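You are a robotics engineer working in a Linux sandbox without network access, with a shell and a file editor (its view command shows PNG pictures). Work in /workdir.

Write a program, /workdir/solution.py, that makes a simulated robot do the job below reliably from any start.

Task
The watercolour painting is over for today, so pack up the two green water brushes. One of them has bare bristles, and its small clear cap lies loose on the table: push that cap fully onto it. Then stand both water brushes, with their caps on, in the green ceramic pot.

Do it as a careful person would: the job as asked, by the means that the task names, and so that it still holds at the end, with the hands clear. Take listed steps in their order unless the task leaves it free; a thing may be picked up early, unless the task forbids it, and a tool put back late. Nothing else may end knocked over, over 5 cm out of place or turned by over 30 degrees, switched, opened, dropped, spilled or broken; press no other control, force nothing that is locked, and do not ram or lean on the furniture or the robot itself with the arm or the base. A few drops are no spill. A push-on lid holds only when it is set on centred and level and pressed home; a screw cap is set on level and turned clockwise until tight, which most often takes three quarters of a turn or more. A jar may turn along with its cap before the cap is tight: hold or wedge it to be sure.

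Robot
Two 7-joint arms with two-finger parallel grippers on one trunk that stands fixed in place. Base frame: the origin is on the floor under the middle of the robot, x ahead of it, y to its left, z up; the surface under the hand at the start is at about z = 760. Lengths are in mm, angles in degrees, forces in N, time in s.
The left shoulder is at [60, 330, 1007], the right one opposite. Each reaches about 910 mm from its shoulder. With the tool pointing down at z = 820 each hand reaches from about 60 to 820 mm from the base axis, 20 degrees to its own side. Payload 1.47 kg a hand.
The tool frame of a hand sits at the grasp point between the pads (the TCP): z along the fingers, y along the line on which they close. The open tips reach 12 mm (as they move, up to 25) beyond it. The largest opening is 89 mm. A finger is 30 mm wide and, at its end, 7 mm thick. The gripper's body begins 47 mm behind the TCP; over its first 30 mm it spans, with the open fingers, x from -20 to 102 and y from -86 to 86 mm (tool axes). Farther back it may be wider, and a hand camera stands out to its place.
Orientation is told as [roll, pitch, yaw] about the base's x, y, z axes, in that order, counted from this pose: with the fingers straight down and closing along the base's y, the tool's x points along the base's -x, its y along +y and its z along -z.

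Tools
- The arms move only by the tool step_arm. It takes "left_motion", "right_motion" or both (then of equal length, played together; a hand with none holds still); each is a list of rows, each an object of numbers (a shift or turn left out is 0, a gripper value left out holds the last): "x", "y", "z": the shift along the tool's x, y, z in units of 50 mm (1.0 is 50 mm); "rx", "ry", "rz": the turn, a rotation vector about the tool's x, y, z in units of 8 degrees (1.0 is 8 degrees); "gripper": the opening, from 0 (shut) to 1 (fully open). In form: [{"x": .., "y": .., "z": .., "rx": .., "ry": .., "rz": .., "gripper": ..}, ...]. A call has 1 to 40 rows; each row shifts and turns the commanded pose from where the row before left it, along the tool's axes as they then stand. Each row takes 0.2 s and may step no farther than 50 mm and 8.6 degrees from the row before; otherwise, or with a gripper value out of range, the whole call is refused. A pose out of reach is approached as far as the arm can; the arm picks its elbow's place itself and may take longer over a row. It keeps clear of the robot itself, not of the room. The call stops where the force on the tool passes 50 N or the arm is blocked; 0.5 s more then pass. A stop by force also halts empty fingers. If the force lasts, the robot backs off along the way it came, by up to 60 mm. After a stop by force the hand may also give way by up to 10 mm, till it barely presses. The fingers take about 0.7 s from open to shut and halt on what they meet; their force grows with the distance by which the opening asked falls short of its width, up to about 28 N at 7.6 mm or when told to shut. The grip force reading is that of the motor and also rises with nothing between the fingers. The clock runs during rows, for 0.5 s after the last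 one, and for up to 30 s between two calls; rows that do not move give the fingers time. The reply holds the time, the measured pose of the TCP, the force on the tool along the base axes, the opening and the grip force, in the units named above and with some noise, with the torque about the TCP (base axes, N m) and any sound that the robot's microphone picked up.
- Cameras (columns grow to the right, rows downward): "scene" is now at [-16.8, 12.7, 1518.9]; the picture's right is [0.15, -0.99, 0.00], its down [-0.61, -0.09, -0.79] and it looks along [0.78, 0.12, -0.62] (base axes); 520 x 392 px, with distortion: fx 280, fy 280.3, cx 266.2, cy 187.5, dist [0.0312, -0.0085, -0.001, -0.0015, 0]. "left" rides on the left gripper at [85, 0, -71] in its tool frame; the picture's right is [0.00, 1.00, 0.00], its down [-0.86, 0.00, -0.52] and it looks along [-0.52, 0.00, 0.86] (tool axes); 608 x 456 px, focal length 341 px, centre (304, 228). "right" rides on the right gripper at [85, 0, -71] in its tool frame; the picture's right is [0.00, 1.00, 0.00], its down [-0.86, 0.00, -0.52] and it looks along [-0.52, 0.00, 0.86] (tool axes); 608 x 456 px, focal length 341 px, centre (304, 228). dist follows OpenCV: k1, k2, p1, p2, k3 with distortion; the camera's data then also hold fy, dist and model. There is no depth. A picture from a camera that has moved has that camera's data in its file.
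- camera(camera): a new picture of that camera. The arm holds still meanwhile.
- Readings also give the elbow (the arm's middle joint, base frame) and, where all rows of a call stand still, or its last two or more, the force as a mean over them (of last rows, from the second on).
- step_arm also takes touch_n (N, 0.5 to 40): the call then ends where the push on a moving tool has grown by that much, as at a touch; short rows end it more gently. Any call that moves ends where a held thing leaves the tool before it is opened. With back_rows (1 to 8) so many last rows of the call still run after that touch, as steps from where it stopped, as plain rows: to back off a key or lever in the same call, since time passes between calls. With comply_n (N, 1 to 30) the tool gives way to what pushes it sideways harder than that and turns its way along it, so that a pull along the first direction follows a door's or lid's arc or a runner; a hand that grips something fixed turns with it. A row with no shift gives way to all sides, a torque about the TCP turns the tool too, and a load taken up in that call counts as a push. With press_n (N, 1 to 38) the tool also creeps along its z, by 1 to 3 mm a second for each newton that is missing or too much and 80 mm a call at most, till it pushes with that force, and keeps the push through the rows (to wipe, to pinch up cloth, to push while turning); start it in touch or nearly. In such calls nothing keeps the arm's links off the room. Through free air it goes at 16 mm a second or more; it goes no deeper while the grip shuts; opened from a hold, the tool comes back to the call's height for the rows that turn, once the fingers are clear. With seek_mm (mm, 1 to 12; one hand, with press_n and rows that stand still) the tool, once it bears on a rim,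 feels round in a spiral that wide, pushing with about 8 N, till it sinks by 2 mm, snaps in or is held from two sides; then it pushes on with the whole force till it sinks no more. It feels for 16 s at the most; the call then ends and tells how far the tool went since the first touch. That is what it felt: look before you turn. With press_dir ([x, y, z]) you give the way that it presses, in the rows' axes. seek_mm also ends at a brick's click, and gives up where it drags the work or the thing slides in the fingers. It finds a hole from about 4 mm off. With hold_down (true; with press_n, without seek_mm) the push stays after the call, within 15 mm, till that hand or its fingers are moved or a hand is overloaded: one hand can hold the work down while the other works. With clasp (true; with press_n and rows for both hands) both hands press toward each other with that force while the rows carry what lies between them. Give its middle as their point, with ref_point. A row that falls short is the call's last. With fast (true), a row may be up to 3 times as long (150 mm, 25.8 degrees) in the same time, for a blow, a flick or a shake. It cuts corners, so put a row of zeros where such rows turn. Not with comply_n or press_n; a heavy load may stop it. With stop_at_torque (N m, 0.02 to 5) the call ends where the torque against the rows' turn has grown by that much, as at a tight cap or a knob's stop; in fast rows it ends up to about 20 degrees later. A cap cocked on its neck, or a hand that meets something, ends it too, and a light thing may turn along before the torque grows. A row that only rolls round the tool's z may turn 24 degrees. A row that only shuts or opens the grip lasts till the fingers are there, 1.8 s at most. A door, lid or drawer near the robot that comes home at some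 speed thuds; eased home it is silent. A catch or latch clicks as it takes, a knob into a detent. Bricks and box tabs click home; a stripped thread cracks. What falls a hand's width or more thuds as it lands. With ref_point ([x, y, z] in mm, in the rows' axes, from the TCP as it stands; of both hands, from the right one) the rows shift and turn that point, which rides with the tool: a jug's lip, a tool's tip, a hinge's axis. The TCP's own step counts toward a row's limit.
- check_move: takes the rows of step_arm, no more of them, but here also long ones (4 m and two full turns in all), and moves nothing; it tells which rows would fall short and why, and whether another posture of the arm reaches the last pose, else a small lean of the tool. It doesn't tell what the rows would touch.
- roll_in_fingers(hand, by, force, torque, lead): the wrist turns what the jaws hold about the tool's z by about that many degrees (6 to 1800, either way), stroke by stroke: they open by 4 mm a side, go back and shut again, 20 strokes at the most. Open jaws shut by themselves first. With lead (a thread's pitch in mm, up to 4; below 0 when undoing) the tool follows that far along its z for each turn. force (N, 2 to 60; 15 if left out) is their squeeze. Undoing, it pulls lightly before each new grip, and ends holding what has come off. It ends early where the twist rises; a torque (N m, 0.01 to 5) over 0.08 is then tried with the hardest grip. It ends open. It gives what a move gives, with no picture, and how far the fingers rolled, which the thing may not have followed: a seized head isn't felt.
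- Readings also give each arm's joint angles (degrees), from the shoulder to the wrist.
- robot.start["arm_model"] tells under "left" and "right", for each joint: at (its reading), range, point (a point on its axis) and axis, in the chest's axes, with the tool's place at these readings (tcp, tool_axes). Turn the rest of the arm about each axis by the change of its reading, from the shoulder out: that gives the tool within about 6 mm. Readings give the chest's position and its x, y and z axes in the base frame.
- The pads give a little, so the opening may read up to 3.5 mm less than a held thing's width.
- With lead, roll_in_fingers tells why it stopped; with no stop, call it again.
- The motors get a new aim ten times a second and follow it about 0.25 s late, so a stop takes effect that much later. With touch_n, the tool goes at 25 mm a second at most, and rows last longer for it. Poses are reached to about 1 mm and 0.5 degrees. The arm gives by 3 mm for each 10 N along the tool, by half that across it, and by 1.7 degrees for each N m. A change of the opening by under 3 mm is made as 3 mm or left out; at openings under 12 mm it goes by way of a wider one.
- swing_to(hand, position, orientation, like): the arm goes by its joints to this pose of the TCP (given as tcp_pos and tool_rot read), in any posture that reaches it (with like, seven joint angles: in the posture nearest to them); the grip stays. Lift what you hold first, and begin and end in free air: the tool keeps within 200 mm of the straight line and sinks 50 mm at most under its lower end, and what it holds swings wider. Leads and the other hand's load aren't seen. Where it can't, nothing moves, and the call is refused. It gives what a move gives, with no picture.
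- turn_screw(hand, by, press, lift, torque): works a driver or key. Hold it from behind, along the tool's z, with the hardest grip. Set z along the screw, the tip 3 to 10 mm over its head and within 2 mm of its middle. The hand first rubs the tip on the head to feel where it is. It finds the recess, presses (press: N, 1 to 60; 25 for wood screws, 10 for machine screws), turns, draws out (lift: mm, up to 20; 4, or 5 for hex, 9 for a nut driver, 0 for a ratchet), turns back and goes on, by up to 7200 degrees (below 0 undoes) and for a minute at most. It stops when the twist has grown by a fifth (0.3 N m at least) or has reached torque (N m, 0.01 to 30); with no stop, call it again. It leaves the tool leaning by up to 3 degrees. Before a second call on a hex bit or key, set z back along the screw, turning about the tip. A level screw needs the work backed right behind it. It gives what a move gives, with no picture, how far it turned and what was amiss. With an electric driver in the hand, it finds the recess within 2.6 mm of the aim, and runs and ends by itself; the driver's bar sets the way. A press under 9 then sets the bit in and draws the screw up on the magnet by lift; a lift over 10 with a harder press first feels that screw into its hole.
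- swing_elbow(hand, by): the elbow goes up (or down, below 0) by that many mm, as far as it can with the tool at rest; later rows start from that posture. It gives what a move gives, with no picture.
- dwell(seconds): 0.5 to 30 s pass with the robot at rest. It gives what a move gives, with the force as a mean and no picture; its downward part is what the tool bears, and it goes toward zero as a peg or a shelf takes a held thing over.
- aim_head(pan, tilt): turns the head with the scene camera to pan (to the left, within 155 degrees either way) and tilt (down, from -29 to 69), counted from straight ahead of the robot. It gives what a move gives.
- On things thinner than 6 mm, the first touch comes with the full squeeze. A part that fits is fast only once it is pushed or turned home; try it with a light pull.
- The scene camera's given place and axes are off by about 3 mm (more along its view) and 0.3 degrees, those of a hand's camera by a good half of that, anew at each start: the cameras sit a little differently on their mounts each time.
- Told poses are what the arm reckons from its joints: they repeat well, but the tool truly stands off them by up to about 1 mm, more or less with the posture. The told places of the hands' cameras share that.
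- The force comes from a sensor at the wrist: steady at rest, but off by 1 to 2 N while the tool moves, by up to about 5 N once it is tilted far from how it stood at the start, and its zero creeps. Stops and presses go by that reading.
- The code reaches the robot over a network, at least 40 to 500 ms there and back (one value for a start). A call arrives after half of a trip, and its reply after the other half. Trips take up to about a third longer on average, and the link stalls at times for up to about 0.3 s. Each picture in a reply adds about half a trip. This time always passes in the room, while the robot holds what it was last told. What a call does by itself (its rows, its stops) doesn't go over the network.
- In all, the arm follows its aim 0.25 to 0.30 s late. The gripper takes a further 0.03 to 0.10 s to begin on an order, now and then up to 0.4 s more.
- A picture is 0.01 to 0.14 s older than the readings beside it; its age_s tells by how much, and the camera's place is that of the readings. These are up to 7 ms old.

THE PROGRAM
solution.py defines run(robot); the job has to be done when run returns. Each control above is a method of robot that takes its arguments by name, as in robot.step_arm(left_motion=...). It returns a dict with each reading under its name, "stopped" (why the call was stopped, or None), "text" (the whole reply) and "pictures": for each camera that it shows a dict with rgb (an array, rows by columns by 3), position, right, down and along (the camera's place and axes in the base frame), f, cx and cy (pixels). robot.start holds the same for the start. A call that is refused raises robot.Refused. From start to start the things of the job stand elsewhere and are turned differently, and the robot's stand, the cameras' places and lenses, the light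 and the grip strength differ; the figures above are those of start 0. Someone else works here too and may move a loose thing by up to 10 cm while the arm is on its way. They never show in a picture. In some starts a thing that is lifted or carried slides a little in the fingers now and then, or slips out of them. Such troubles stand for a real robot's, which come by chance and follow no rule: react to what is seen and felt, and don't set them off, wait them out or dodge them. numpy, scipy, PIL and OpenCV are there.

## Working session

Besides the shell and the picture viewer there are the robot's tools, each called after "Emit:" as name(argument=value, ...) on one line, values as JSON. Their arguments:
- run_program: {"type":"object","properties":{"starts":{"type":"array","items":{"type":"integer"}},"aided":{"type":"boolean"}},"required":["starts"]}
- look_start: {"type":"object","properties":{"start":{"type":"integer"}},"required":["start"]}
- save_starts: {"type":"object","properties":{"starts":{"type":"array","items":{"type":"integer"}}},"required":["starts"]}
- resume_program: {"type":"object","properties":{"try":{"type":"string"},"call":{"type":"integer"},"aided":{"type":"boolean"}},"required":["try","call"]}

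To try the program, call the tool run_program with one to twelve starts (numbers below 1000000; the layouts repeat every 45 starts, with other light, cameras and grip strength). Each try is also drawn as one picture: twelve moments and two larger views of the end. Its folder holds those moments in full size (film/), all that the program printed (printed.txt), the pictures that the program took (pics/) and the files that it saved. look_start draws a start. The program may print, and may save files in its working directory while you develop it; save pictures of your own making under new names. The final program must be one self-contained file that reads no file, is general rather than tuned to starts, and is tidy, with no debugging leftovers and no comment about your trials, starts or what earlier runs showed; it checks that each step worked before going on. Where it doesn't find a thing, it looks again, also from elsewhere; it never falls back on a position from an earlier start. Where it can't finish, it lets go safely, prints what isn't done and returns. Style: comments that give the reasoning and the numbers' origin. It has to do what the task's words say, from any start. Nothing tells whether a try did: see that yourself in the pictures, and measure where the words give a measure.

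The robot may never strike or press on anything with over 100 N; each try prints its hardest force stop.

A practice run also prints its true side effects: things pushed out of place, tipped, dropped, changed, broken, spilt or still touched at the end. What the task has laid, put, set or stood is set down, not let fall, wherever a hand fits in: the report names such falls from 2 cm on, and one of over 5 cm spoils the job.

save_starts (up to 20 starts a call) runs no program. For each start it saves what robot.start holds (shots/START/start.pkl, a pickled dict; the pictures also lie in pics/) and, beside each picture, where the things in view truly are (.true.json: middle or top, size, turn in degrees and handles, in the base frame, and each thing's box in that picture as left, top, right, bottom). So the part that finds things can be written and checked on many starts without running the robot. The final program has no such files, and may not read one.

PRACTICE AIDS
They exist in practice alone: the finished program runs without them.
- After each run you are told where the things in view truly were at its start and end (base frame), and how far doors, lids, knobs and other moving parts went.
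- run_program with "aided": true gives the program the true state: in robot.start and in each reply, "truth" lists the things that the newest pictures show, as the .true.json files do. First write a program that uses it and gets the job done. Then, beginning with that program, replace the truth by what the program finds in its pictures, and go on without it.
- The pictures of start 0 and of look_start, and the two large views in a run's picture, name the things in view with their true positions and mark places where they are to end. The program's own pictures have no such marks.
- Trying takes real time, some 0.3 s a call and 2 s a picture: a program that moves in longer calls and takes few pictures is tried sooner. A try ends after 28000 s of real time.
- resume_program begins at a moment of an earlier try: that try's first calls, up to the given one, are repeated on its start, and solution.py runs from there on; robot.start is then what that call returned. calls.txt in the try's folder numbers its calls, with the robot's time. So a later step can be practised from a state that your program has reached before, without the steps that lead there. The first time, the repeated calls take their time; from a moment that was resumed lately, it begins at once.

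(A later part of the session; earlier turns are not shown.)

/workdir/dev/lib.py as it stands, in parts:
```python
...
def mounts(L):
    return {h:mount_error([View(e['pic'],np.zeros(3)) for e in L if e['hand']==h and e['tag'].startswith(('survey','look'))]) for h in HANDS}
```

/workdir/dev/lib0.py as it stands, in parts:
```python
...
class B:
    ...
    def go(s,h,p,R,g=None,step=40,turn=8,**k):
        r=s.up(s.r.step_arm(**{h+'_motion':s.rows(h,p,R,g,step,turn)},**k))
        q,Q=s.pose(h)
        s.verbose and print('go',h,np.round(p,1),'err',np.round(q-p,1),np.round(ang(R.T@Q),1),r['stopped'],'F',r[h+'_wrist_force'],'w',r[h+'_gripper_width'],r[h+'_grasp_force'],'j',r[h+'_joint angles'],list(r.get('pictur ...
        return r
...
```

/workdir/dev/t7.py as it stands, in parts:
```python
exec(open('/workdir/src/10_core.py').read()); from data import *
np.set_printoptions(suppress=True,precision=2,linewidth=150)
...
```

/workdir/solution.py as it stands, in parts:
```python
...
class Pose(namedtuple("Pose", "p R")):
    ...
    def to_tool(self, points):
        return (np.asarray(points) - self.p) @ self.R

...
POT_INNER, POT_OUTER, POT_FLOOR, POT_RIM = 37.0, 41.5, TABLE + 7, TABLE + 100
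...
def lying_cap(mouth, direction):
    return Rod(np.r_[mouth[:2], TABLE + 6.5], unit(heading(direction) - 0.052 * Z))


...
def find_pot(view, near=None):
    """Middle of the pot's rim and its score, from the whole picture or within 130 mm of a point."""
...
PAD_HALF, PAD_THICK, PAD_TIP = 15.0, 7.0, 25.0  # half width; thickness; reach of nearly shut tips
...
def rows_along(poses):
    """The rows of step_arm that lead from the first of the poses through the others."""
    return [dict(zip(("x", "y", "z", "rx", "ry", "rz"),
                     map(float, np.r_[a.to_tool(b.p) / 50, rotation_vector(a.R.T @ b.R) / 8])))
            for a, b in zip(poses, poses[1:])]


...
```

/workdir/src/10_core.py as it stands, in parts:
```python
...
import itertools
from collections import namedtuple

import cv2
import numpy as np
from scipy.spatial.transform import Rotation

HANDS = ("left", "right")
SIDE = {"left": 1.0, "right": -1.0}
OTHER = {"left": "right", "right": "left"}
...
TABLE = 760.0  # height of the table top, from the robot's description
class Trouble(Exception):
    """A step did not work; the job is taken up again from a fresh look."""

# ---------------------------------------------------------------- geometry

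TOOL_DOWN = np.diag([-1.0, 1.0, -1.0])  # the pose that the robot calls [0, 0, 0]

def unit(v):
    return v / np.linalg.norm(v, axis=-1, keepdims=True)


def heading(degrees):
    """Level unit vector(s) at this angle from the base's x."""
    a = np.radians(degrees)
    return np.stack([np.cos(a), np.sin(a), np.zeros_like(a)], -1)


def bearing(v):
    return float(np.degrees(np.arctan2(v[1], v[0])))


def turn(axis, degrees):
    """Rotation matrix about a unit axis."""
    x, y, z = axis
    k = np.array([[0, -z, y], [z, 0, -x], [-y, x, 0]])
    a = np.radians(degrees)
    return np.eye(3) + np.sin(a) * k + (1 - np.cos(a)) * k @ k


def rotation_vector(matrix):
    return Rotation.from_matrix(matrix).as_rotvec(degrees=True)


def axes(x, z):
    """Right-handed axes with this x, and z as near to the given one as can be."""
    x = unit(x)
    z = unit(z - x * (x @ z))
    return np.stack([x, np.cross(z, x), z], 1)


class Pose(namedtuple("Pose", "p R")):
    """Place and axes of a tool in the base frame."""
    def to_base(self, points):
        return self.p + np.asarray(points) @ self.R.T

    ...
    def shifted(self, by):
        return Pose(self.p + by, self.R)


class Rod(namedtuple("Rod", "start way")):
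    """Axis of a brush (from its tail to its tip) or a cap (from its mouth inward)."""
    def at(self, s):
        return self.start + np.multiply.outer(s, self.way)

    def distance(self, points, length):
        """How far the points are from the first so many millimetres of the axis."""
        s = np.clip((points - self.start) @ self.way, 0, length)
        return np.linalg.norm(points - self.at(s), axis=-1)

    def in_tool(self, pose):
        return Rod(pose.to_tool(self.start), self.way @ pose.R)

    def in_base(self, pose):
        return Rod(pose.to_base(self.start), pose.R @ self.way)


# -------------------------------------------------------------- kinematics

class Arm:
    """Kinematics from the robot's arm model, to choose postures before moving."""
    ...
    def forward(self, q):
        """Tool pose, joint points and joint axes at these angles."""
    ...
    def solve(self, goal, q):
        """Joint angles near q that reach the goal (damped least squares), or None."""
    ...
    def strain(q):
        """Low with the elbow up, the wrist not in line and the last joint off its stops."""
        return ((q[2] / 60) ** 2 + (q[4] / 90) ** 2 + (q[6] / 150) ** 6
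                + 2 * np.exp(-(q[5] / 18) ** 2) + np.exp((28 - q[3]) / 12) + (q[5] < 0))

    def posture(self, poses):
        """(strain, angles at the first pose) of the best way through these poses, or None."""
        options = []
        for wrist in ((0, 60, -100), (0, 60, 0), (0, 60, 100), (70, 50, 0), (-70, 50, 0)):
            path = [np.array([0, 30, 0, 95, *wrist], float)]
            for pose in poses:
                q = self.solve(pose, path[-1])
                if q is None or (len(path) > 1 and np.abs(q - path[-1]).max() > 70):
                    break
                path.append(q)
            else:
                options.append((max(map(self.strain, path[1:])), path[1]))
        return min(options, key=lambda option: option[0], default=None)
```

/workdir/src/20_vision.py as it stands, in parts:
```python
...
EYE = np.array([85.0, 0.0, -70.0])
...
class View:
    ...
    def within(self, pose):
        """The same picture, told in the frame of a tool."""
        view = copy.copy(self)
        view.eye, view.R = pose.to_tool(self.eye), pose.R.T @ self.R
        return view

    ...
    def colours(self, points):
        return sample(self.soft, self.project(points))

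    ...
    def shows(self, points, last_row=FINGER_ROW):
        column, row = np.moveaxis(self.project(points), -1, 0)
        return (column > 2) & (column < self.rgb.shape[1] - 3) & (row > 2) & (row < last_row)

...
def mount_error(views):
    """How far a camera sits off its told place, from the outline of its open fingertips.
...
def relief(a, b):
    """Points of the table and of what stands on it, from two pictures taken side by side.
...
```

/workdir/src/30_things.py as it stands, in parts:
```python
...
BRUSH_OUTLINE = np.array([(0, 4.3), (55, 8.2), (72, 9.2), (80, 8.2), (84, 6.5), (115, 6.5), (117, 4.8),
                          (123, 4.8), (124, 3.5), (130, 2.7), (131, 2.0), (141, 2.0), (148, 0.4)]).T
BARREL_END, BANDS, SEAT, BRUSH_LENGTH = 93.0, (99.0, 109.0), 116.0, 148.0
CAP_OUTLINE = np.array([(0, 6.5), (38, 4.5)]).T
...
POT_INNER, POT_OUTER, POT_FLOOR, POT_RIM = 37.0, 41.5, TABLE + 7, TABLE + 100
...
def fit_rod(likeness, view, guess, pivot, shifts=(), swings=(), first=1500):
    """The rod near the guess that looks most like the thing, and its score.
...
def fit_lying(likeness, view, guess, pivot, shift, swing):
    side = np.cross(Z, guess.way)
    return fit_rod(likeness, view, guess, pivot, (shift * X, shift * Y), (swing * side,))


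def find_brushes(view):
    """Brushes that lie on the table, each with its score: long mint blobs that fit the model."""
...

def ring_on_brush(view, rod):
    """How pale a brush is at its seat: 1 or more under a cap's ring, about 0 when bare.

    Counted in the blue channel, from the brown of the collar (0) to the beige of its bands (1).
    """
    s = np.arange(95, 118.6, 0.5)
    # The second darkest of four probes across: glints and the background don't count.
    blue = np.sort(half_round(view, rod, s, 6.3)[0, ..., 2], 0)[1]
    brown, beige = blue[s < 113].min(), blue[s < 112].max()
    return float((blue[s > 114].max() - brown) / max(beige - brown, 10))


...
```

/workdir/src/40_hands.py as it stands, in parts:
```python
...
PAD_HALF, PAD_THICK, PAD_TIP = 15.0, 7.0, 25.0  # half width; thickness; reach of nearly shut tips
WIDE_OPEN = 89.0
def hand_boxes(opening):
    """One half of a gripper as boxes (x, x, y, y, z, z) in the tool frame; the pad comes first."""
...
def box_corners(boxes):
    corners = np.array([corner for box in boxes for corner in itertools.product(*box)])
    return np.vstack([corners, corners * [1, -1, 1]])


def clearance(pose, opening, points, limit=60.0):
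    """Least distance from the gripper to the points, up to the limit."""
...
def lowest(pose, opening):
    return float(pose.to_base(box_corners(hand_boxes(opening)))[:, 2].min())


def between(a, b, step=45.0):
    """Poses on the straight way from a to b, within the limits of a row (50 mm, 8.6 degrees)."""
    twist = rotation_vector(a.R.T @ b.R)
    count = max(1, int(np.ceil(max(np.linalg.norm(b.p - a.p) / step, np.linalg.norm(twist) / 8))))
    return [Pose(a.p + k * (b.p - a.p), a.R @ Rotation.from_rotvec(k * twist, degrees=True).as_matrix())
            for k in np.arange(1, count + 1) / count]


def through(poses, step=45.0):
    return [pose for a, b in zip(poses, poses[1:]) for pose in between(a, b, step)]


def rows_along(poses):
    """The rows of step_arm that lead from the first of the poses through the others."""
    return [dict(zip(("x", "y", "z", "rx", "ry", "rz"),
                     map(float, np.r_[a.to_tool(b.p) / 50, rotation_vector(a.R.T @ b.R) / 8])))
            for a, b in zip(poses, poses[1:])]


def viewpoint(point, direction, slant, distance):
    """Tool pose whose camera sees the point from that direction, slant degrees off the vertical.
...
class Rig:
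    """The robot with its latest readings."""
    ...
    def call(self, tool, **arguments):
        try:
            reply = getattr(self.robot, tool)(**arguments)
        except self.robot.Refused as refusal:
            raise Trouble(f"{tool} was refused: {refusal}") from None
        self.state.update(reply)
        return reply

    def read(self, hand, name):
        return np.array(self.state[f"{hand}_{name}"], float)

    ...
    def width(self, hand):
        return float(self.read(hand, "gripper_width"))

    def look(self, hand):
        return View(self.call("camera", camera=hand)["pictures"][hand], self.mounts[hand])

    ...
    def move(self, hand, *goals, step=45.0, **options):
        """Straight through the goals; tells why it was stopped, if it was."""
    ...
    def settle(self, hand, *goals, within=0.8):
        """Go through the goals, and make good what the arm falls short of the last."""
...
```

```bash
cd /workdir && python3 - <<'E'
s=open('src/10_core.py').read()
s=s.replace('''

# -------------------------------------------------------------- kinematics''','''

def pose_for(held, goal, pointing):
    """Tool pose that puts a held rod on the goal, the fingers pointing that way as near as can be."""
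    R = axes(goal.way, pointing) @ axes(held.way, Z).T
    return Pose(goal.start - R @ held.start, R)


# -------------------------------------------------------------- kinematics''')
s=s.replace('''        return ((q[2] / 60) ** 2 + (q[4] / 90) ** 2 + (q[6] / 150) ** 6
                + 2 * np.exp(-(q[5] / 18) ** 2) + np.exp((28 - q[3]) / 12) + (q[5] < 0))''','''        return ((q[2] / 60) ** 2 + (q[4] / 90) ** 2 + (q[6] / 150) ** 6 + 2 * np.exp(-(q[5] / 18) ** 2)
                + np.exp((28 - q[3]) / 12) + np.exp((q[3] - 160) / 8) + 3 * (q[5] < 0))''')
s=s.replace('''        """Low with the elbow up, the wrist not in line and the last joint off its stops."""''','''        """Low with the elbow up and half bent, the wrist not in line and the last joint off its stops."""''')
s=s.replace('''    def posture(self, poses):
        """(strain, angles at the first pose) of the best way through these poses, or None."""''','''    def posture(self, poses):
        """(strain, angles at the first pose) of the best way through these poses; infinite if none."""''')
s=s.replace("default=None)","default=(np.inf, None))")
s=s.replace("from collections import namedtuple\n","from collections import namedtuple\nfrom dataclasses import dataclass\n")
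s=s.replace("from scipy.spatial.transform","from scipy.spatial import cKDTree\nfrom scipy.spatial.transform")
open('src/10_core.py','w').write(s)
s=open('src/30_things.py').read()
s=s.replace('''def ring_on_brush(''','''def fit_lying_thing(view, kind, guess, shift, swing):
    return fit_lying(kind.likeness, view, guess, kind.middle, shift, swing)


def ring_on_brush(''') if 0 else s
s+='''

@dataclass(frozen=True, eq=False)
class Kind:
    """What the job needs to know of a cap, a bare brush or a capped one."""
    name: str
    outline: np.ndarray
    lying: object  # its rod when it lies on the table
    likeness: object
    least: float  # the likeness from which a close picture is taken to show it
    holds: tuple  # places s for the middle of the pads; the first is the one to work with
    facing: int  # 1 if the hand's camera is then on the side of growing s

    @property
    def length(self):
        return self.outline[0, -1]

    def radius(self, s):
        """The greatest under pads that are centred at s."""
        return np.interp(s + np.linspace(-15, 15, 7), *self.outline).max()


# The cap is held with its mouth 1 mm inside the pads' edge, so that its widest part bears
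# and nothing stands in the brush's way. The bare brush is held on its belly, where the push
# wedges it tighter. A capped brush is held by its cap, the only part that stays above
# the pot's rim. Each time the camera is on the side where the work is.
CAP = Kind("cap", CAP_OUTLINE, lying_cap, cap_likeness, 0.6, (14, 10, 6, 2, 19, 24, 29), -1)
BARE = Kind("bare brush", BRUSH_OUTLINE, lying_brush, brush_likeness, 0.4, (66, 52, 38, 100), 1)
CAPPED = Kind("capped brush", np.c_[BRUSH_OUTLINE[:, :5], CAP_OUTLINE + [[SEAT], [0]]],
              lying_brush, brush_likeness, 0.4, (128, 100, 66, 52, 38), -1)


@dataclass(eq=False)
class Thing:
    kind: Kind
    rod: Rod  # in the base frame; in the tool's while it is held
    seen_closely: bool = False

    def middle(self):
        return self.rod.at(self.kind.length / 2)

    def surface(self):
        s = np.arange(0, self.kind.length + 1, 3.0)
        frame = axes(self.rod.way, np.cross(self.rod.way, [1, 2, 3]))
        ring = heading(np.arange(0, 360, 45.0))[:, :2] @ frame[:, 1:].T
        return (self.rod.at(s)[:, None] + np.interp(s, *self.kind.outline)[:, None, None] * ring).reshape(-1, 3)
'''
open('src/30_things.py','w').write(s)
E
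cat > src/45_scene.py <<'E'


# -------------------------------------------------------------------- scene

def thinned(points, step):
    return np.unique(np.round(points / step), axis=0) * step


class Scene:
    """What has been seen on the table."""

    def __init__(self):
        self.clutter = np.zeros((0, 3))  # points on things that are not the job's
        self.wood = np.zeros((0, 3))  # points of bare table
        self.pot = None  # the middle of its rim
        self.lying = []
        self.standing = []

    def absorb(self, pair, closely):
        """Take in two pictures from side by side; gives their relief."""
        points = relief(*pair)
        level = np.abs(points[:, 2] - TABLE) < 5
        red, _, blue = pair[0].colours(points[::4, None])[:, 0].T
        self.wood = thinned(np.vstack([self.wood, points[::4][level[::4] & (red > 1.08 * blue)]]), 10)
        # Under 7 mm a height can't be told from noise. What is seen from above
        # is taken to be solid down to the table.
        columns = np.vstack([thinned(points, 3) - down * Z for down in range(0, 200, 18)])
        self.clutter = thinned(np.vstack([self.clutter, columns[columns[:, 2] > TABLE + 7]]), 3)

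        pot, score = max(map(find_pot, pair), key=lambda found: found[1])
        if score > 0.6:
            self.pot = pot
        found = sorted(((*brush, view) for view in pair for brush in find_brushes(view)), key=lambda f: f[1])
        for rod, _, view in found:
            self.note_brush(rod, view, closely)
        self.forget_own()
        return points

    def note_brush(self, rod, view, closely):
        """A brush replaces the one known at its place, or else the one that was seen longest ago."""
        if any(other.rod.distance(rod.at(50), BRUSH_LENGTH) < 25 for other in self.standing):
            return
        same = [b for b in self.brushes() if b.rod.distance(rod.at([20, 80]), BRUSH_LENGTH).max() < 12]
        whole = view.shows(rod.at([0, 125])).all()
        if same and (not whole or same[0].seen_closely and not closely):
            return
        kind = CAPPED if ring_on_brush(view, rod) > 0.8 else BARE
        self.lying = [t for t in self.lying if t not in same] + [Thing(kind, rod, closely and whole)]
        if len(self.brushes()) + len(self.standing) > 2:
            self.lying.remove(self.brushes()[0])

    def forget_own(self):
        """The job's own things are known by their shapes, and leave no clutter behind when they go."""
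        keep = np.ones(len(self.clutter), bool)
        flat = self.clutter * [1, 1, 0]
        for thing in self.lying:
            shadow = Rod(thing.rod.start * [1, 1, 0], thing.rod.way * [1, 1, 0])
            keep &= shadow.distance(flat, thing.kind.length + 6) > 15
        if self.pot is not None:
            keep &= np.linalg.norm(flat - self.pot * [1, 1, 0], axis=1) > POT_OUTER + 25
        self.clutter = self.clutter[keep]

    def brushes(self):
        return [thing for thing in self.lying if thing.kind is not CAP]

    def points(self, near, reach, but=None):
        """All obstacles within that reach of a place."""
        parts = [self.clutter] + [t.surface() for t in self.lying + self.standing if t is not but]
        if self.pot is not None:
            rim = np.vstack([r * heading(np.arange(0, 360, 8.0)) for r in (POT_INNER, POT_OUTER)])
            parts += [self.pot + rim - down * Z for down in range(0, 100, 10)]
        points = np.vstack(parts)
        return points[np.linalg.norm((points - near)[:, :2], axis=1) < reach]


def room(pose, opening, load, points):
    """Least distance from a gripper and what it holds to the points and to the table."""
    gaps = [clearance(pose, opening, points), lowest(pose, opening) - TABLE]
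    if load:
        rod = load.rod.in_base(pose)
        gaps += [rod.distance(points, load.kind.length).min(initial=99) - 8,
                 rod.at([0, load.kind.length])[:, 2].min() - 8 - TABLE]
    return min(gaps)


def first_reachable(arm, options, tries=150):
    """Of (cost, poses, ...) options the one with the least cost and strain together, or None."""
    best, least = None, np.inf
    for option in sorted(options, key=lambda option: option[0])[:tries]:
        if option[0] >= least:
            break
        strain = arm.posture(option[1])[0]
        if strain < 3 and option[0] + strain < least:
            best, least = option, option[0] + strain
    return best
E
cat > src/50_job.py <<'E'


# ---------------------------------------------------------------------- job

Grasp = namedtuple("Grasp", "cost poses opening proper")


class Job:
    def __init__(self, robot):
        self.rig = Rig(robot)
        self.scene = Scene()
        self.held = {hand: None for hand in HANDS}
        self.last_seen = {}  # where a thing went missing, by kind: the search begins there
        self.not_caps = []  # places that looked like the cap, but not from close by

    # -- getting about

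    def obstacles(self, hand, near, reach=400, but=None):
        """Points of all that this hand must keep clear of: the scene, the other hand and its load."""
        other, load = self.rig.pose(OTHER[hand]), self.held[OTHER[hand]]
        boxes = np.linspace(*np.moveaxis(hand_boxes(self.rig.width(OTHER[hand])), -1, 0), 4, axis=-1)
        own = [box_corners(boxes)] + ([load.surface()] if load else [])
        return np.vstack([self.scene.points(near, reach, but), other.to_base(np.vstack(own))])

    def travel(self, hand, goal, *later, beside=False):
        """Take a hand to the goal, no higher than it must, in a posture that suits the later poses too.

        The other hand first makes way, unless the two are to work beside each other.
        """
        rig, arm = self.rig, self.rig.arms[hand]
        joints = arm.posture([goal, *later])[1]
        if joints is None:
            raise Trouble(f"the {hand} arm can't reach {goal.p.round()}")
        now = rig.pose(hand)
        straight = Rod(now.p * [1, 1, 0], unit((goal.p - now.p) * [1, 1, 0] + 1e-6 * X))
        length = np.linalg.norm((goal.p - now.p)[:2])
        if not beside and straight.distance(rig.pose(OTHER[hand]).p * [1, 1, 0], length) < 320:
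            self.park(OTHER[hand])
        # The wrist can't turn on for ever: going by the tool's axes halfway
        # between the two postures takes it the way round that its joints allow.
        halfway = arm.forward((rig.read(hand, "joint angles") + joints) / 2)[0].R
        points = self.obstacles(hand, (now.p + goal.p) / 2, length / 2 + 330)

        def way(height):
            up, over = (pose.shifted(max(0, height - pose.p[2]) * Z) for pose in (now, goal))
            return [up, Pose((up.p + over.p) / 2, halfway), over]

        def free(poses):
            return min(room(pose, rig.width(hand), self.held[hand], points) for pose in poses)

        heights = range(int(min(now.p[2], goal.p[2])), 1180, 35)
        height = next((h for h in heights if free(way(h)[:1] + through(way(h), 25)) > 24), None)
        poses = way(height or 1100)
        answer = rig.call("check_move", **{hand + "_motion": rows_along([now, *poses, goal])})
        if "fall short" in answer["text"]:
            # A swing may sink 50 mm and swings wide, so it is made well above everything.
            up, _, over = way(max(height or 1100, 1030))
            rig.move(hand, up)
            over_joints = arm.solve(over, joints)
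            rig.swing(hand, *((goal, joints) if over_joints is None else (over, over_joints)))
            poses = []
        rig.settle(hand, *poses, goal, within=2.5)

    def park(self, hand):
        """Out to its own side, where the other arm never comes."""
        waiting = Pose(np.array([400, 560 * SIDE[hand], 990.0]), axes(X, -Z))
        if np.linalg.norm(self.rig.pose(hand).p - waiting.p) > 40:
            self.travel(hand, waiting, beside=True)

    @staticmethod
    def hand_for(point):
        return "left" if point[1] > 0 else "right"

    # -- looking

    def pair_over(self, point, height):
        """Two pictures straight down on a place, 90 mm apart across the grain of the table."""
        free = [hand for hand in HANDS if not self.held[hand]]
        hand = self.hand_for(point) if len(free) == 2 else free[0]
        place = np.r_[point[:2], TABLE]
        # Far out, the camera keeps nearer to the robot and looks ahead.
        poses = first_reachable(self.rig.arms[hand], [
            (abs(slant) / 5, [viewpoint(place + aside * Y, 0, slant, height) for aside in (45, -45)])
            for slant in (0, -12, -24, 12)])
        if poses is None:
            return None
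        if self.rig.width(hand) < WIDE_OPEN - 3:
            self.travel(hand, poses[1][0])
            self.rig.grip(hand, WIDE_OPEN)
        views = []
        for pose in sorted(poses[1], key=lambda pose: np.linalg.norm(pose.p - self.rig.pose(hand).p)):
            self.travel(hand, pose)
            views.append(self.rig.look(hand))
        return views

    @staticmethod
    def stations(first, height):
        """Places from which to see all the table within reach, nearest to the first one first."""
        steps = np.mgrid[-4:5, -4:5, 0:1].reshape(3, -1).T * [0.52 * height, 1.08 * height, 0]
        places = first + steps[np.argsort(np.linalg.norm(steps, axis=1), kind="stable")]
        return [first] + [p for p in places[1:] if 300 < p[0] < 860 and abs(p[1]) < 560]

    def survey(self):
        """Map the table from high up; the same pictures show how the cameras are mounted."""
        for hand in HANDS:
            pairs = [self.pair_over(np.array([x, 230 * SIDE[hand]]), 420) for x in (370, 580, 790)]
            views = [view for pair in pairs for view in pair]
            self.rig.mounts[hand] = mount_error(views)
            for view in views:
                view.eye = view.tool.to_base(EYE + self.rig.mounts[hand])
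            for pair in pairs:
                self.scene.absorb(pair, closely=False)

    def inspect(self, point, height=270):
        """Look at a place again; below 300 mm that is close enough to tell caps."""
        pair = self.pair_over(point, height)
        if pair is None:
            return
        points = self.scene.absorb(pair, closely=height < 300)
        if height < 300:
            self.scene.note_caps(pair, points, self.not_caps)

    def search(self, what, found, height):
        first = self.last_seen.get(what, np.array([580, 0, TABLE]))
        for place in self.stations(first, height) + self.stations(first + [0.26 * height, 0.5 * height, 0], height):
            self.inspect(place, height)
            if found():
                return
        raise Missing(f"the {what} is nowhere to be seen")

    def lose(self, thing, place):
        self.last_seen["cap" if thing.kind is CAP else "brush"] = place
        if thing in self.scene.lying:
            self.scene.lying.remove(thing)

    # -- taking and laying down

    def plan_grasp(self, hand, thing):
        """The working grip if there is room and reach for it, else any that lets the thing be moved."""
        kind, rod = thing.kind, thing.rod
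        points = self.scene.points(thing.middle(), 260, but=thing)
        options = []
        for s, facing, lean, roll in itertools.product(
                kind.holds, (1, -1), (0, 8, -8, 16, -16, 24, -24), (0, 7, -7, 14, -14)):
            x = unit(rod.way * [1, 1, 0]) * facing
            R = turn(x, roll) @ turn(np.cross(x, Z), lean) @ axes(x, -Z)
            opening = 2 * kind.radius(s) + 7
            # The fingers pass the rod until their lowest corner meets the table.
            corner = (box_corners(hand_boxes(opening)[:1]) @ R.T)[:, 2].min()
            depth = (TABLE - corner - rod.at(s)[2]) / -R[2, 2]
            # A leaning pad has a corner down: the rod must cross it there, 4 mm in from the tip.
            if depth - abs(np.tan(np.radians(lean))) * min(8, s + 2, kind.length - s) > PAD_TIP - 4:
                continue
            pose = Pose(rod.at(s) - depth * R[:, 2], R)
            proper = (s == kind.holds[0] and facing == kind.facing
                      and abs(lean) <= kind.lean and abs(roll) <= kind.roll)
            poses = [pose.shifted(-back * R[:, 2]) for back in (70, 0)]
            cost = abs(lean) / 16 + abs(roll) / 10 + abs(s - kind.holds[0]) / kind.length * 2 + 3 * (not proper)
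            options.append(Grasp(cost, poses, opening, proper))
        for i, grasp in enumerate(options):
            gap = min(clearance(pose, grasp.opening, points, 12) for pose in between(*grasp.poses, 35))
            # Sight and aim together err by up to 2.5 mm; more room than that is only a comfort.
            options[i] = grasp._replace(cost=grasp.cost + (12 - gap) / 5 + 3 * max(0, 3 - gap))
        grasp = first_reachable(self.rig.arms[hand], options)
        if grasp is None:
            raise Trouble(f"the {hand} hand finds no way to take the {kind.name}")
        return grasp

    def sight(self, hand, thing):
        """Make sure, from right above, that a thing still lies there, and just where."""
        view = self.rig.look(hand)
        kind, was = thing.kind, thing.middle()
        thing.rod, score = fit_lying(kind.likeness, view, thing.rod, kind.length / 3, 9, 0.25)
        if score < kind.least:
            if kind is CAP:
                self.not_caps.append(was)
            self.lose(thing, was)
            raise Trouble(f"the {kind.name} is not at {was[:2].round()}")

    def take(self, hand, thing):
        """Pick a thing up; tells whether that was in its working grip."""
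        rig = self.rig
        grasp = self.plan_grasp(hand, thing)
        self.travel(hand, *grasp.poses)
        rig.grip(hand, grasp.opening)
        for back in (70, 30):
            # The grasp follows the thing as closer pictures place it better.
            held = thing.rod.in_tool(grasp.poses[1])
            self.sight(hand, thing)
            goal = pose_for(held, thing.rod, grasp.poses[1].R[:, 2])
            grasp.poses[1] = goal
            rig.settle(hand, goal.shifted(-(30 if back == 70 else 16) * goal.R[:, 2]))
        early = self.feel_down(hand, goal, goal.R[:, 2])
        if early > 4:
            # Something unseen is under a finger: remember it, so that the next grasp differs.
            tips = rig.pose(hand).to_base([(0, side * (grasp.opening / 2 + 7), PAD_TIP) for side in (1, -1)])
            self.scene.felt = np.vstack([self.scene.felt, tips])
            rig.move(hand, goal.shifted(-50 * goal.R[:, 2]))
            raise Trouble(f"a finger met something {early:.0f} mm above the table")
        rig.move(hand, rig.pose(hand).shifted(0.6 * Z))
        rig.grip(hand, 0)
        if abs(rig.width(hand) - 2 * thing.kind.radius(-held.start @ held.way)) > 4:
            rig.grip(hand, grasp.opening)
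            rig.move(hand, goal.shifted(-50 * goal.R[:, 2]))
            self.lose(thing, thing.middle())
            raise Trouble(f"the fingers missed the {thing.kind.name}")
        self.scene.lying.remove(thing)
        self.held[hand] = Thing(thing.kind, thing.rod.in_tool(rig.pose(hand)))
        rig.settle(hand, rig.pose(hand).shifted(45 * Z), within=2.5)
        self.check_hold(hand)
        return grasp.proper

    def feel_down(self, hand, goal, way):
        """Creep on until a touch, at most 6 mm past the goal; tells how far before the goal that came."""
        for _ in range(2):  # the force is noisy on the move, so an early touch must come twice
            self.rig.move(hand, goal.shifted(6 * way), step=5, touch_n=3)
            early = (goal.p - self.rig.pose(hand).p) @ way
            if early < 2:
                break
        return early

    def check_hold(self, hand):
        """See how a thing now lies in the fingers, for it may have slid; gives the picture."""
        thing = self.held[hand]
        if self.rig.width(hand) < 5:
            raise Trouble(f"the {thing.kind.name} has slipped out")
        view = self.rig.look(hand)
        own = view.within(view.tool)
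        if thing.kind is CAP:
            rod, score = fit_rod(ring_likeness, own, thing.rod, 0, (14 * X, 2 * Y), (0.25 * Z,))
        else:
            pivot = -thing.rod.start @ thing.rod.way
            rod, score = fit_rod(brush_likeness, own, thing.rod, pivot,
                                 (16 * X, 1.5 * Y, 6 * Z), (0.04 * Y, 0.25 * Z), first=6000)
        if score < 0.4:
            raise Trouble(f"the {thing.kind.name} can't be made out in the fingers")
        thing.rod = rod
        return view

    def lay_down(self, hand):
        """Lay what a hand holds on the nearest bare wood where its working grip has ample room."""
        rig, thing = self.rig, self.held[hand]
        kind, now = thing.kind, rig.pose(hand)
        points, wood = self.scene.points(now.p, 900), cKDTree(self.scene.wood[:, :2])
        options = []
        for x, y, swing in itertools.product(range(400, 701, 30), range(60, 421, 30), (0, 45, 90, 135)):
            # With its camera on the inner or far side the hand is nearest to its next pose.
            camera_side = heading((swing - 90) * SIDE[hand])
            grip = np.array([x, y * SIDE[hand], TABLE])
            way = camera_side * kind.facing
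            rod = kind.lying(grip - kind.holds[0] * way, bearing(way))
            if wood.query(rod.at(np.linspace(-25, kind.length + 25, 9))[:, :2])[0].max() > 15:
                continue
            if rod.distance(points, kind.length).min(initial=99) < 35:
                continue
            poses = [pose_for(thing.rod, rod, -Z), Pose(grip + PAD_TIP * Z, axes(camera_side, -Z))]
            near = points[np.linalg.norm(points - grip, axis=1) < 250]
            if min(clearance(pose, 30, near, 25) for pose in poses) < 25:
                continue
            turned = np.linalg.norm(rotation_vector(now.R.T @ poses[0].R))
            options.append((np.linalg.norm(grip - now.p) / 80 + turned / 120, [poses[0].shifted(40 * Z), poses[0]], rod))
        best = first_reachable(rig.arms[hand], options)
        if best is None:
            raise Trouble(f"there is no room to lay the {kind.name} down")
        _, (above, goal), rod = best
        self.travel(hand, above, goal)
        self.feel_down(hand, goal.shifted(-4 * Z), -Z)
        self.let_go(hand)
        self.scene.lying.append(Thing(kind, rod, True))
        rig.move(hand, rig.pose(hand).shifted(60 * Z))
        return self.scene.lying[-1]

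    def let_go(self, hand):
        self.held[hand] = None
        self.rig.grip(hand, self.rig.width(hand) + 10)

    def fetch(self, hand, thing):
        """Get a thing into its working grip, by way of a better place if it is hemmed in or far out."""
        if not self.take(hand, thing):
            if not self.take(hand, self.lay_down(hand)):
                raise Trouble(f"there is no room to take the {thing.kind.name} properly")
E
python3 - <<'E'
s=open('/workdir/src/30_things.py').read()
s=s.replace('''    facing: int  # 1 if the hand's camera is then on the side of growing s
''','''    facing: int  # 1 if the hand's camera is then on the side of growing s
    lean: float  # degrees that the working grip may lean along the thing
    roll: float  # and round it
''')
s=s.replace("19, 24, 29), -1)","19, 24, 29), -1, 0, 0)").replace("38, 100), 1)","38, 100), 1, 8, 7)").replace("52, 38), -1)","52, 38), -1, 16, 14)")
open('/workdir/src/30_things.py','w').write(s)
s=open('/workdir/src/45_scene.py').read()
s=s.replace('''        self.wood = np.zeros((0, 3))  # points of bare table
''','''        self.felt = np.zeros((0, 3))  # points where a finger met something unseen
        self.wood = np.zeros((0, 3))  # points of bare table
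''').replace("parts = [self.clutter] +","parts = [self.clutter, self.felt] +")
open('/workdir/src/45_scene.py','w').write(s)
s=open('/workdir/src/10_core.py').read()
s=s.replace('''

# ---------------------------------------------------------------- geometry''','''

class Missing(Exception):
    """Something was not found even by a full search; the job can't be finished."""


# ---------------------------------------------------------------- geometry''')
open('/workdir/src/10_core.py','w').write(s)
E
```

```text
(no output)
```

```bash
cd /workdir && python3 - <<'E'
s=open('src/50_job.py').read()
i=s.index('    def fetch(self')
s=s[:i].rstrip()+'\n'
s=s.replace('"""Pick a thing up; tells whether that was in its working grip."""\n','')
s=s.replace('''    def take(self, hand, thing):
                rig = self.rig
        grasp = self.plan_grasp(hand, thing)
''','''    def take(self, hand, thing, grasp):
        rig = self.rig
''')
s=s.replace("        return grasp.proper\n","")
s=s.replace("        return self.scene.lying[-1]\n","")
s+='''
    def take_properly(self, work):
        """Take each (hand, thing) in its working grip, if there is room and reach for that.

        If not, one thing is only moved to a better place, and the answer is False.
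        """
        grasps = [self.plan_grasp(hand, thing) for hand, thing in work]
        for (hand, thing), grasp in zip(work, grasps):
            if not grasp.proper:
                self.take(hand, thing, grasp)
                self.lay_down(hand)
                return False
        for (hand, thing), grasp in zip(work, grasps):
            self.take(hand, thing, grasp)
        return True
'''
open('src/50_job.py','w').write(s)
E
cat > src/60_cap.py <<'E'

    # -- putting the cap on

    def cap_pose(self, cap_hand, holder, gap, back=0.0):
        """Pose of the cap's hand with the mouth that far from its seat, or drawn back from there.

        The hands stand a quarter turn apart round the brush, so that
        each camera sees the sideways error to which the other is blind.
        """
        brush = self.held[OTHER[cap_hand]].rod.in_base(holder)
        pointing = SIDE[cap_hand] * holder.R[:, 1]
        return pose_for(self.held[cap_hand].rod, Rod(brush.at(SEAT + gap) - back * pointing, brush.way), pointing)

    def showing_pose(self, cap_hand, holder, back=0.0):
        """Pose of the cap's hand that shows the mouth to the other hand's camera, beside the bristles."""
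        shown = Rod(np.array([60, -(28 + back) * SIDE[cap_hand], 42]), turn(Y, -60) @ X)
        return pose_for(self.held[cap_hand].rod, shown.in_base(holder), SIDE[cap_hand] * holder.R[:, 1])

    def plan_meeting(self, brush_hand, cap_hand):
        """Pose of the brush's hand for the capping: low, so that what slips doesn't fall far."""
        side = SIDE[cap_hand]
        options = []
        # With the brush aslant, neither wrist has to bring its camera round to the robot's side.
        for x, y, z, (direction, roll) in itertools.product(
                (440, 500, 560), range(-160, 161, 80), (870, 910, 960, 1010), ((135, 20), (135, 45))):
            seat, way = np.array([x, y, z], float), heading(direction * side)
            holder = pose_for(self.held[brush_hand].rod, Rod(seat - SEAT * way, way), turn(way, roll * side) @ -Z)
            poses = [self.showing_pose(cap_hand, holder, 60), self.cap_pose(cap_hand, holder, 45, 28),
                     self.cap_pose(cap_hand, holder, 0)]
            points = self.scene.points(seat, 400)
            work = [(brush_hand, holder)] + [(cap_hand, pose) for pose in poses]
            if all(room(pose, 30, self.held[hand], points) > 30 for hand, pose in work):
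                over_pot = max(0, 150 - np.linalg.norm((seat - self.scene.pot)[:2]))
                options.append(((z - TABLE) / 60 + over_pot / 30 + abs(y) / 400, poses, holder))
        options = [(cost + self.rig.arms[brush_hand].posture([holder])[0], poses, holder)
                   for cost, poses, holder in sorted(options, key=lambda option: option[0])[:30]]
        best = first_reachable(self.rig.arms[cap_hand], options)
        if best is None:
            raise Trouble("there is no room to bring the hands together")
        return best[2]

    def measure_cap(self, brush_hand, cap_hand):
        """Its own camera gives the line of sight to the mouth; the other, how deep it sits in the fingers."""
        rig, cap = self.rig, self.held[cap_hand]
        self.check_hold(cap_hand)
        view = self.check_hold(brush_hand).within(rig.pose(cap_hand))
        across = unit(np.cross(Z, view.eye - cap.rod.start))
        seen, score = fit_rod(ring_likeness, view, cap.rod, 0, (9 * Z, 7 * across))
        if score < 0.45:
            raise Trouble("the cap's mouth can't be made out")
        sight = cap.rod.start - EYE - rig.mounts[cap_hand]
        cap.rod = Rod(cap.rod.start + sight * (seen.start[2] - cap.rod.start[2]) / sight[2], cap.rod.way)

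    def check_grips(self, brush_hand, cap_hand):
        """Both must still lie so that the pads bear the push and keep out of the way."""
        cap, brush = self.held[cap_hand].rod, self.held[brush_hand].rod
        if not (PAD_HALF - 3.5 < cap.start[0] < PAD_HALF + 7 and cap.start[2] < PAD_TIP - 2.5 and abs(cap.way[2]) < 0.25):
            raise Trouble("the cap has shifted in the fingers")
        middle = -brush.start @ brush.way
        if not (50 < middle < 80 and brush.at(middle)[2] < PAD_TIP - 2 and abs(brush.way[2]) < 0.3):
            raise Trouble("the brush has shifted in the fingers")

    def measure_brush(self, brush_hand, cap_hand):
        """From the cap's camera, which sees bristles and mouth in one picture, and from the side."""
        cap, brush = self.held[cap_hand], self.held[brush_hand]
        view = self.rig.look(cap_hand)
        cap.rod, ring = fit_rod(ring_likeness, view.within(view.tool), cap.rod, 0, (3 * X, 2 * Y))
        brush.rod, score = fit_rod(brush_likeness, view.within(self.rig.pose(brush_hand)), brush.rod, SEAT,
                                   (5 * X, 8 * Z), (0.1 * Z,), first=4000)
        if min(ring, score) < 0.25:
            raise Trouble("the brush can't be made out before the cap")

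    def gap(self, brush_hand, cap_hand):
        brush, cap = (self.held[hand].rod.in_base(self.rig.pose(hand)) for hand in (brush_hand, cap_hand))
        return float((cap.start - brush.at(SEAT)) @ brush.way)

    def thread(self, brush_hand, cap_hand):
        """Line the two up and slip the cap over the bristles; tells whether it got as far as its seat."""
        rig = self.rig
        clear = BRUSH_LENGTH - SEAT + 9
        rig.settle(cap_hand, self.showing_pose(cap_hand, rig.pose(brush_hand)))
        self.measure_cap(brush_hand, cap_hand)
        self.check_grips(brush_hand, cap_hand)
        holder = rig.pose(brush_hand)
        rig.settle(cap_hand, self.cap_pose(cap_hand, holder, clear + 6, 28), self.cap_pose(cap_hand, holder, clear))
        self.measure_brush(brush_hand, cap_hand)
        holder = rig.pose(brush_hand)
        rig.settle(cap_hand, self.cap_pose(cap_hand, holder, clear - 4), within=0.5)
        # The rim catches on the bristles about 27 mm before the seat, on the nib
        # at 9 to 13 and on the spigot at 6 or 7; only a touch later than that is the seat.
        for _ in range(2):
            rig.move(cap_hand, self.cap_pose(cap_hand, holder, -4), step=4, touch_n=3.5)
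            if self.gap(brush_hand, cap_hand) < 4.5:
                return True
        self.draw_apart(brush_hand, cap_hand)
        return False

    def draw_apart(self, brush_hand, cap_hand):
        holder, clear = self.rig.pose(brush_hand), BRUSH_LENGTH - SEAT + 15
        self.rig.move(cap_hand, self.cap_pose(cap_hand, holder, clear), self.cap_pose(cap_hand, holder, clear, 30), step=20)

    def press(self, line, unloaded, wanted):
        """Push the hands together along the line (or pull) until the force is as wanted, or the cap clicks.

        A wrist gives about 0.4 mm and 0.13 degrees for each newton, which would cock
        the cap; so the force goes up 3 N at a time, and each step puts both hands back in line.
        """
        rig = self.rig
        (cap_hand, _), (brush_hand, _) = line.poses.items()
        for _ in range(24):
            force = (rig.read(cap_hand, "wrist_force") - unloaded) @ line.way
            if abs(wanted - force) < 0.7:
                break
            step = np.clip(0.45 * (wanted - force), -2.5, 1.6)
            motions = {}
            for (hand, start), sign in zip(line.poses.items(), (-1, 1)):
                now = rig.pose(hand)
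                goal = start.shifted(line.way * ((now.p - start.p) @ line.way + sign * step))
                motions[hand + "_motion"] = rows_along([now, goal]) + [{}]
            reply = rig.call("step_arm", **motions)
            if reply["stopped"] or wanted > force and "click" in str(reply.get("heard")):
                break
            if self.gap(brush_hand, cap_hand) > 8:
                break
        return (rig.read(cap_hand, "wrist_force") - unloaded) @ line.way

    def put_cap_on(self, brush_hand, cap_hand):
        rig = self.rig
        holder = self.plan_meeting(brush_hand, cap_hand)
        self.travel(brush_hand, holder)
        self.travel(cap_hand, self.showing_pose(cap_hand, holder, 60), self.cap_pose(cap_hand, holder, 45, 28),
                    self.cap_pose(cap_hand, holder, 0), beside=True)
        if not any(self.thread(brush_hand, cap_hand) for _ in range(3)):
            raise Trouble("the cap does not go over the bristles")
        rig.call("dwell", seconds=0.5)
        line = Line(self.held[brush_hand].rod.in_base(rig.pose(brush_hand)).way,
                    {hand: rig.pose(hand) for hand in (cap_hand, brush_hand)})
        unloaded = rig.read(cap_hand, "wrist_force")
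        # Push fits take up to about 35 N, and come off from 5 N on; the robot stops at 50 N.
        self.press(line, unloaded, 41)
        pulled = self.press(line, unloaded, -3.5)
        self.press(line, unloaded, 0)
        if pulled > -2.5:
            self.draw_apart(brush_hand, cap_hand)
            raise Trouble("the cap does not hold")
        rod = self.held[brush_hand].rod.in_base(rig.pose(brush_hand))
        self.held[cap_hand] = Thing(CAPPED, rod.in_tool(rig.pose(cap_hand)))
        self.let_go(brush_hand)
        now = rig.pose(brush_hand)
        rig.move(brush_hand, now.shifted(-70 * now.R[:, 2]))
        self.check_hold(cap_hand)
E
cat > src/70_pot.py <<'E'

    # -- standing a brush in the pot

    def plan_standing(self, hand):
        """Poses over the pot, in it and drawn back, and the brush as it then stands.

        It goes in tail first and leaning, so that it has only a few millimetres
        to tip onto the rim, and so that the hand stays above the rim.
        """
        pot, held = self.scene.pot, self.held[hand]
        points = self.scene.points(pot, 330)
        options = []
        for direction, lean, aside, turned in itertools.product(
                range(0, 360, 15), (20, 12), (0, 12, -12, 20, -20), (0, 40, -40)):
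            toward, pointing = heading(direction), heading(direction + turned)
            way = turn(np.cross(Z, toward), lean) @ Z
            # At the rim, 26 mm from the middle leaves the collar 4 mm of air.
            at_rim = pot + aside * np.cross(Z, toward) + np.sqrt(26 ** 2 - aside ** 2) * toward
            rod = Rod(at_rim - way * (POT_RIM - POT_FLOOR) / way[2], way)
            pose = pose_for(held.rod, rod, pointing)
            poses = [pose.shifted(115 * Z), pose, pose.shifted(-45 * pose.R[:, 2])]
            gap = min(clearance(p, 24, points, 18) for p in poses[1:])
            swept = rod.at(np.arange(0, 150, 8.0)) + np.arange(0, 150, 8.0)[:, None, None] * Z
            for other in self.scene.standing:
                gap = min(gap, other.rod.distance(swept, other.kind.length).min() - 13)
            # A hand that comes from its own side leaves the other side to the hand that watches.
            cost = ((18 - gap) / 6 + max(0, 5 - gap) + abs(aside) / 40 + abs(turned) / 120 + (20 - lean) / 20
                    + 1.5 * (1 + pointing[1] * SIDE[hand]))
            options.append((cost, poses, rod))
        best = first_reachable(self.rig.arms[hand], options)
        if best is None:
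            raise Trouble(f"the {hand} hand finds no way into the pot")
        return best[1:]

    def stand(self, hand):
        rig, scene, watcher = self.rig, self.scene, OTHER[hand]
        poses, rod = self.plan_standing(hand)
        # The hand over the pot can't see it, so the other one watches from across it.
        post = first_reachable(rig.arms[watcher], [
            (abs(turned) / 60, [viewpoint(scene.pot + 30 * Z, bearing(poses[0].R[:, 2]) + turned, 50, 340)])
            for turned in range(-90, 91, 30)])
        self.travel(hand, *poses)
        if post:
            self.travel(watcher, *post[1], beside=True)
            pot, score = find_pot(rig.look(watcher), scene.pot)
            if score < 0.45 or np.linalg.norm(pot - scene.pot) > 6:
                self.last_seen["pot"], scene.pot = scene.pot, None
                raise Trouble("the pot is no longer where it was")
        self.check_hold(hand)
        goal = pose_for(self.held[hand].rod, rod, poses[1].R[:, 2])
        rig.settle(hand, goal.shifted(115 * Z), within=1.5)
        early = self.feel_down(hand, goal, -Z)
        if early > 10:
            rig.move(hand, goal.shifted(115 * Z), step=20)
            raise Trouble(f"the brush met something {early:.0f} mm above the pot's floor")
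        self.let_go(hand)
        scene.standing.append(Thing(CAPPED, rod))
        now = rig.pose(hand)
        rig.move(hand, now.shifted(-45 * now.R[:, 2]), now.shifted(100 * Z - 45 * now.R[:, 2]), step=15)
        self.look_into_pot()

    def look_into_pot(self):
        pair = self.pair_over(self.scene.pot, 380)

    # -- the whole job

    def step(self):
        """Do whatever comes next, going by what is known now."""
        scene = self.scene
        holder = next((hand for hand in HANDS if self.held[hand]), None)
        brushes = scene.brushes()
        unsure = [brush for brush in brushes if not brush.seen_closely]
        bare = [brush for brush in brushes if brush.kind is BARE]
        caps = [thing for thing in scene.lying if thing.kind is CAP]
        if scene.pot is None:
            self.search("pot", lambda: scene.pot is not None, 420)
        elif holder:
            self.stand(holder)
        elif len(brushes) + len(scene.standing) < 2:
            self.search("brush", lambda: len(scene.brushes()) + len(scene.standing) == 2, 380)
        elif unsure:
            self.inspect(unsure[0].middle())
            if unsure[0] in scene.lying:
                self.lose(unsure[0], unsure[0].middle())
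        elif bare and not caps:
            self.search("cap", lambda: any(thing.kind is CAP for thing in scene.lying), 270)
        elif bare:
            cap_hand = "left" if caps[0].middle()[1] > bare[0].middle()[1] else "right"
            if self.take_properly([(OTHER[cap_hand], bare[0]), (cap_hand, caps[0])]):
                self.put_cap_on(OTHER[cap_hand], cap_hand)
        else:
            self.take_properly([(self.hand_for(brushes[0].middle() + scene.pot), brushes[0])])

    def recover(self):
        """After a trouble: note what has slipped out, and lay down what is half done."""
        for hand in HANDS:
            thing = self.held[hand]
            if thing and self.rig.grip(hand, 0) < 5:
                self.held[hand] = None
                self.lose(thing, thing.rod.in_base(self.rig.pose(hand)).at(thing.kind.length / 2))
        for hand in HANDS:
            if self.held[hand] and self.held[hand].kind is not CAPPED:
                self.lay_down(hand)

    def work(self):
        self.survey()
        for _ in range(40):
            try:
                self.step()
            except Trouble as trouble:
                print(f"Trying again: {trouble}.")
                self.recover()
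            if len(self.scene.standing) == 2:
                return
        raise Missing("it did not come off in many tries")


def run(robot):
    job = Job(robot)
    job.work()
    for hand in HANDS:
        job.park(hand)
E
python3 - <<'E'
s=open('/workdir/src/50_job.py').read()
s=s.replace('''Grasp = namedtuple("Grasp", "cost poses opening proper")
''','''Grasp = namedtuple("Grasp", "cost poses opening proper")
Line = namedtuple("Line", "way poses")  # the way of a push, and each hand's pose before it
''')
open('/workdir/src/50_job.py','w').write(s)
E
cat > dev/harness.py <<'E'


# ======== development harness (not part of the final program)
import pickle,time,inspect,traceback
_real_run=run
_C='painting water brush cap';_P='painting water brush';_S='spare water brush';_POT='brush pot'
_D=dict(T={},log=[],n=0,out=open('trace.txt','w'))
def _say(*a):
    print(f"[{_D['n']} {_D['rig'].state['time']:.0f}]",*a,file=_D['out'],flush=True)
def _tax(t):
    a=np.radians(t['yaw']-90);k=np.radians(t['tilt'])
    return np.array([np.cos(a)*np.sin(k),np.sin(a)*np.sin(k),np.cos(k)])
np.set_printoptions(suppress=True,precision=2,linewidth=170)
_call=Rig.call
def call(self,tool,**k):
    _D['rig']=self
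    r=_call(self,tool,**k); _D['n']+=tool!='check_move'
    if tool=='check_move' and 'fall short' in r['text']: _say('CHECK',r['text'][:200])
    if r.get('stopped') and 'as much as was asked' not in r['stopped']: _say('STOP',r['stopped'])
    if r.get('heard'): _say('HEARD',r['heard'])
    if tool=='camera':
        h=k['camera']; job=_D.get('job'); tag=[f.function for f in inspect.stack()[2:5]]
        for t in r.get('truth') or []:
            if 'centre' in t and t['name'] in (_C,_P,_S,_POT): _D['T'][t['name']]=t
        _D['log'].append(dict(n=_D['n'],tag=tag[0],stack=tag,hand=h,pic=r['pictures'][h],truth=r.get('truth'),poses={x:tuple(self.pose(x)) for x in HANDS},width={x:self.width(x) for x in HANDS},
            held={x:t and (t.kind.name,tuple(t.rod)) for x,t in job.held.items()},mounts=dict(self.mounts),pot=job.scene.pot,
            lying=[(t.kind.name,tuple(t.rod)) for t in job.scene.lying],standing=[tuple(t.rod) for t in job.scene.standing]))
    return r
Rig.call=call
def _wrap(name,after=None):
    f=getattr(Job,name)
    def g(self,*a,**k):
        _D['job']=self; t0=time.process_time()
        r=f(self,*a,**k)
        _say(name,*(x for x in a if isinstance(x,(str,int,float))),after(self,r,*a) if after else '',*([f'cpu {time.process_time()-t0:.1f}'] if time.process_time()-t0>3 else []))
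        return r
    setattr(Job,name,g)
def _rod(t): return f"{t.kind.name} {t.rod.start.round(1)} {t.rod.way.round(3)}"
def _held(j,h):
    t=j.held[h]
    if t is None: return ''
    p=j.rig.pose(h); c=t.rod.at(19 if t.kind is CAP else 74); o=f"{t.kind.name} c{c.round(1)} w{t.rod.way.round(3)} {j.rig.width(h)}"
    T=[x for n,x in _D['T'].items() if n in ((_C,) if t.kind is CAP else (_P,_S))]
    if T: o+=f" true{min((p.to_tool(x['centre']) for x in T),key=np.linalg.norm).round(1)}"
    return o
_fit=fit_rod
def fit_rod(likeness,*a,**k):
    r=_fit(likeness,*a,**k); who=[f.name for f in traceback.extract_stack(limit=3)[:2]]
    if 'find_brushes' not in who and '<genexpr>' not in who and 'find_caps' not in who and 'find_standing' not in who: _D.setdefault('sc',[]).append(round(r[1],2))
    return r
def _sc(): return _D.pop('sc',[])
_wrap('survey',lambda j,r:f"{j.rig.mounts} pot {j.scene.pot} {[_rod(t) for t in j.scene.lying]} clutter {len(j.scene.clutter)}")
_wrap('inspect',lambda j,r,*a:f"{a[0].round()} {[_rod(t) for t in j.scene.lying]}")
_wrap('plan_grasp',lambda j,r,h,t:f"{t.kind.name} cost {r.cost:.1f} proper {r.proper} {t.rod.in_tool(r.poses[1]).start.round(1)} z{r.poses[1].R[:,2].round(2)}")
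_wrap('sight',lambda j,r,h,t:f"{_rod(t)} {_sc()}")
_wrap('feel_down',lambda j,r,*a:f"early {r:.1f}")
_wrap('check_hold',lambda j,r,h:f"{_held(j,h)} {_sc()}")
_wrap('lay_down',lambda j,r,h:_rod(j.scene.lying[-1]))
_wrap('plan_meeting',lambda j,r,*a:f"{r.p.round()} z{r.R[:,2].round(2)}")
_wrap('measure_cap',lambda j,r,a,b:f"{_held(j,b)} {_sc()}")
_wrap('measure_brush',lambda j,r,a,b:f"{_held(j,a)} | {_held(j,b)} {_sc()}")
_wrap('gap',lambda j,r,a,b:f"{r:.1f} F{j.rig.pose(b).R.T@j.rig.read(b,'wrist_force')} w {j.rig.width(a)} {j.rig.width(b)}")
_wrap('press',lambda j,r,*a:f"{r:.1f}")
_wrap('plan_standing',lambda j,r,h:f"foot {(r[1].start-j.scene.pot).round()} way {r[1].way.round(2)} z{r[0][0].R[:,2].round(2)}")
_wrap('look_into_pot',lambda j,r:f"{[_rod(t) for t in j.scene.standing]}")
_wrap('park'); _wrap('recover')
def run(robot):
    _D['T'].update({t['name']:t for t in robot.start.get('truth') or [] if 'centre' in t and t['name'] in (_C,_P,_S,_POT)})
    try: _D.get('main',_real_run)(robot)
    finally: pickle.dump(_D['log'],open('log.pkl','wb'))
E
cat > dev/truecap.py <<'E'
def note_caps(self,pair,points,not_caps):
    t=_D['T'].get(_C)
    if t and pair[0].shows(np.array(t['centre'])) and t['centre'][2]<775:
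        a=_tax(t); self.lying=[x for x in self.lying if x.kind is not CAP]+[Thing(CAP,lying_cap(t['centre']-19*a,bearing(a)),True)]; self.forget_own()
Scene.note_caps=note_caps
E
cat src/*.py dev/harness.py dev/truecap.py > solution.py; python3 -c "
import ast;ast.parse(open('/workdir/solution.py').read())"
```

```text
(no output)
```

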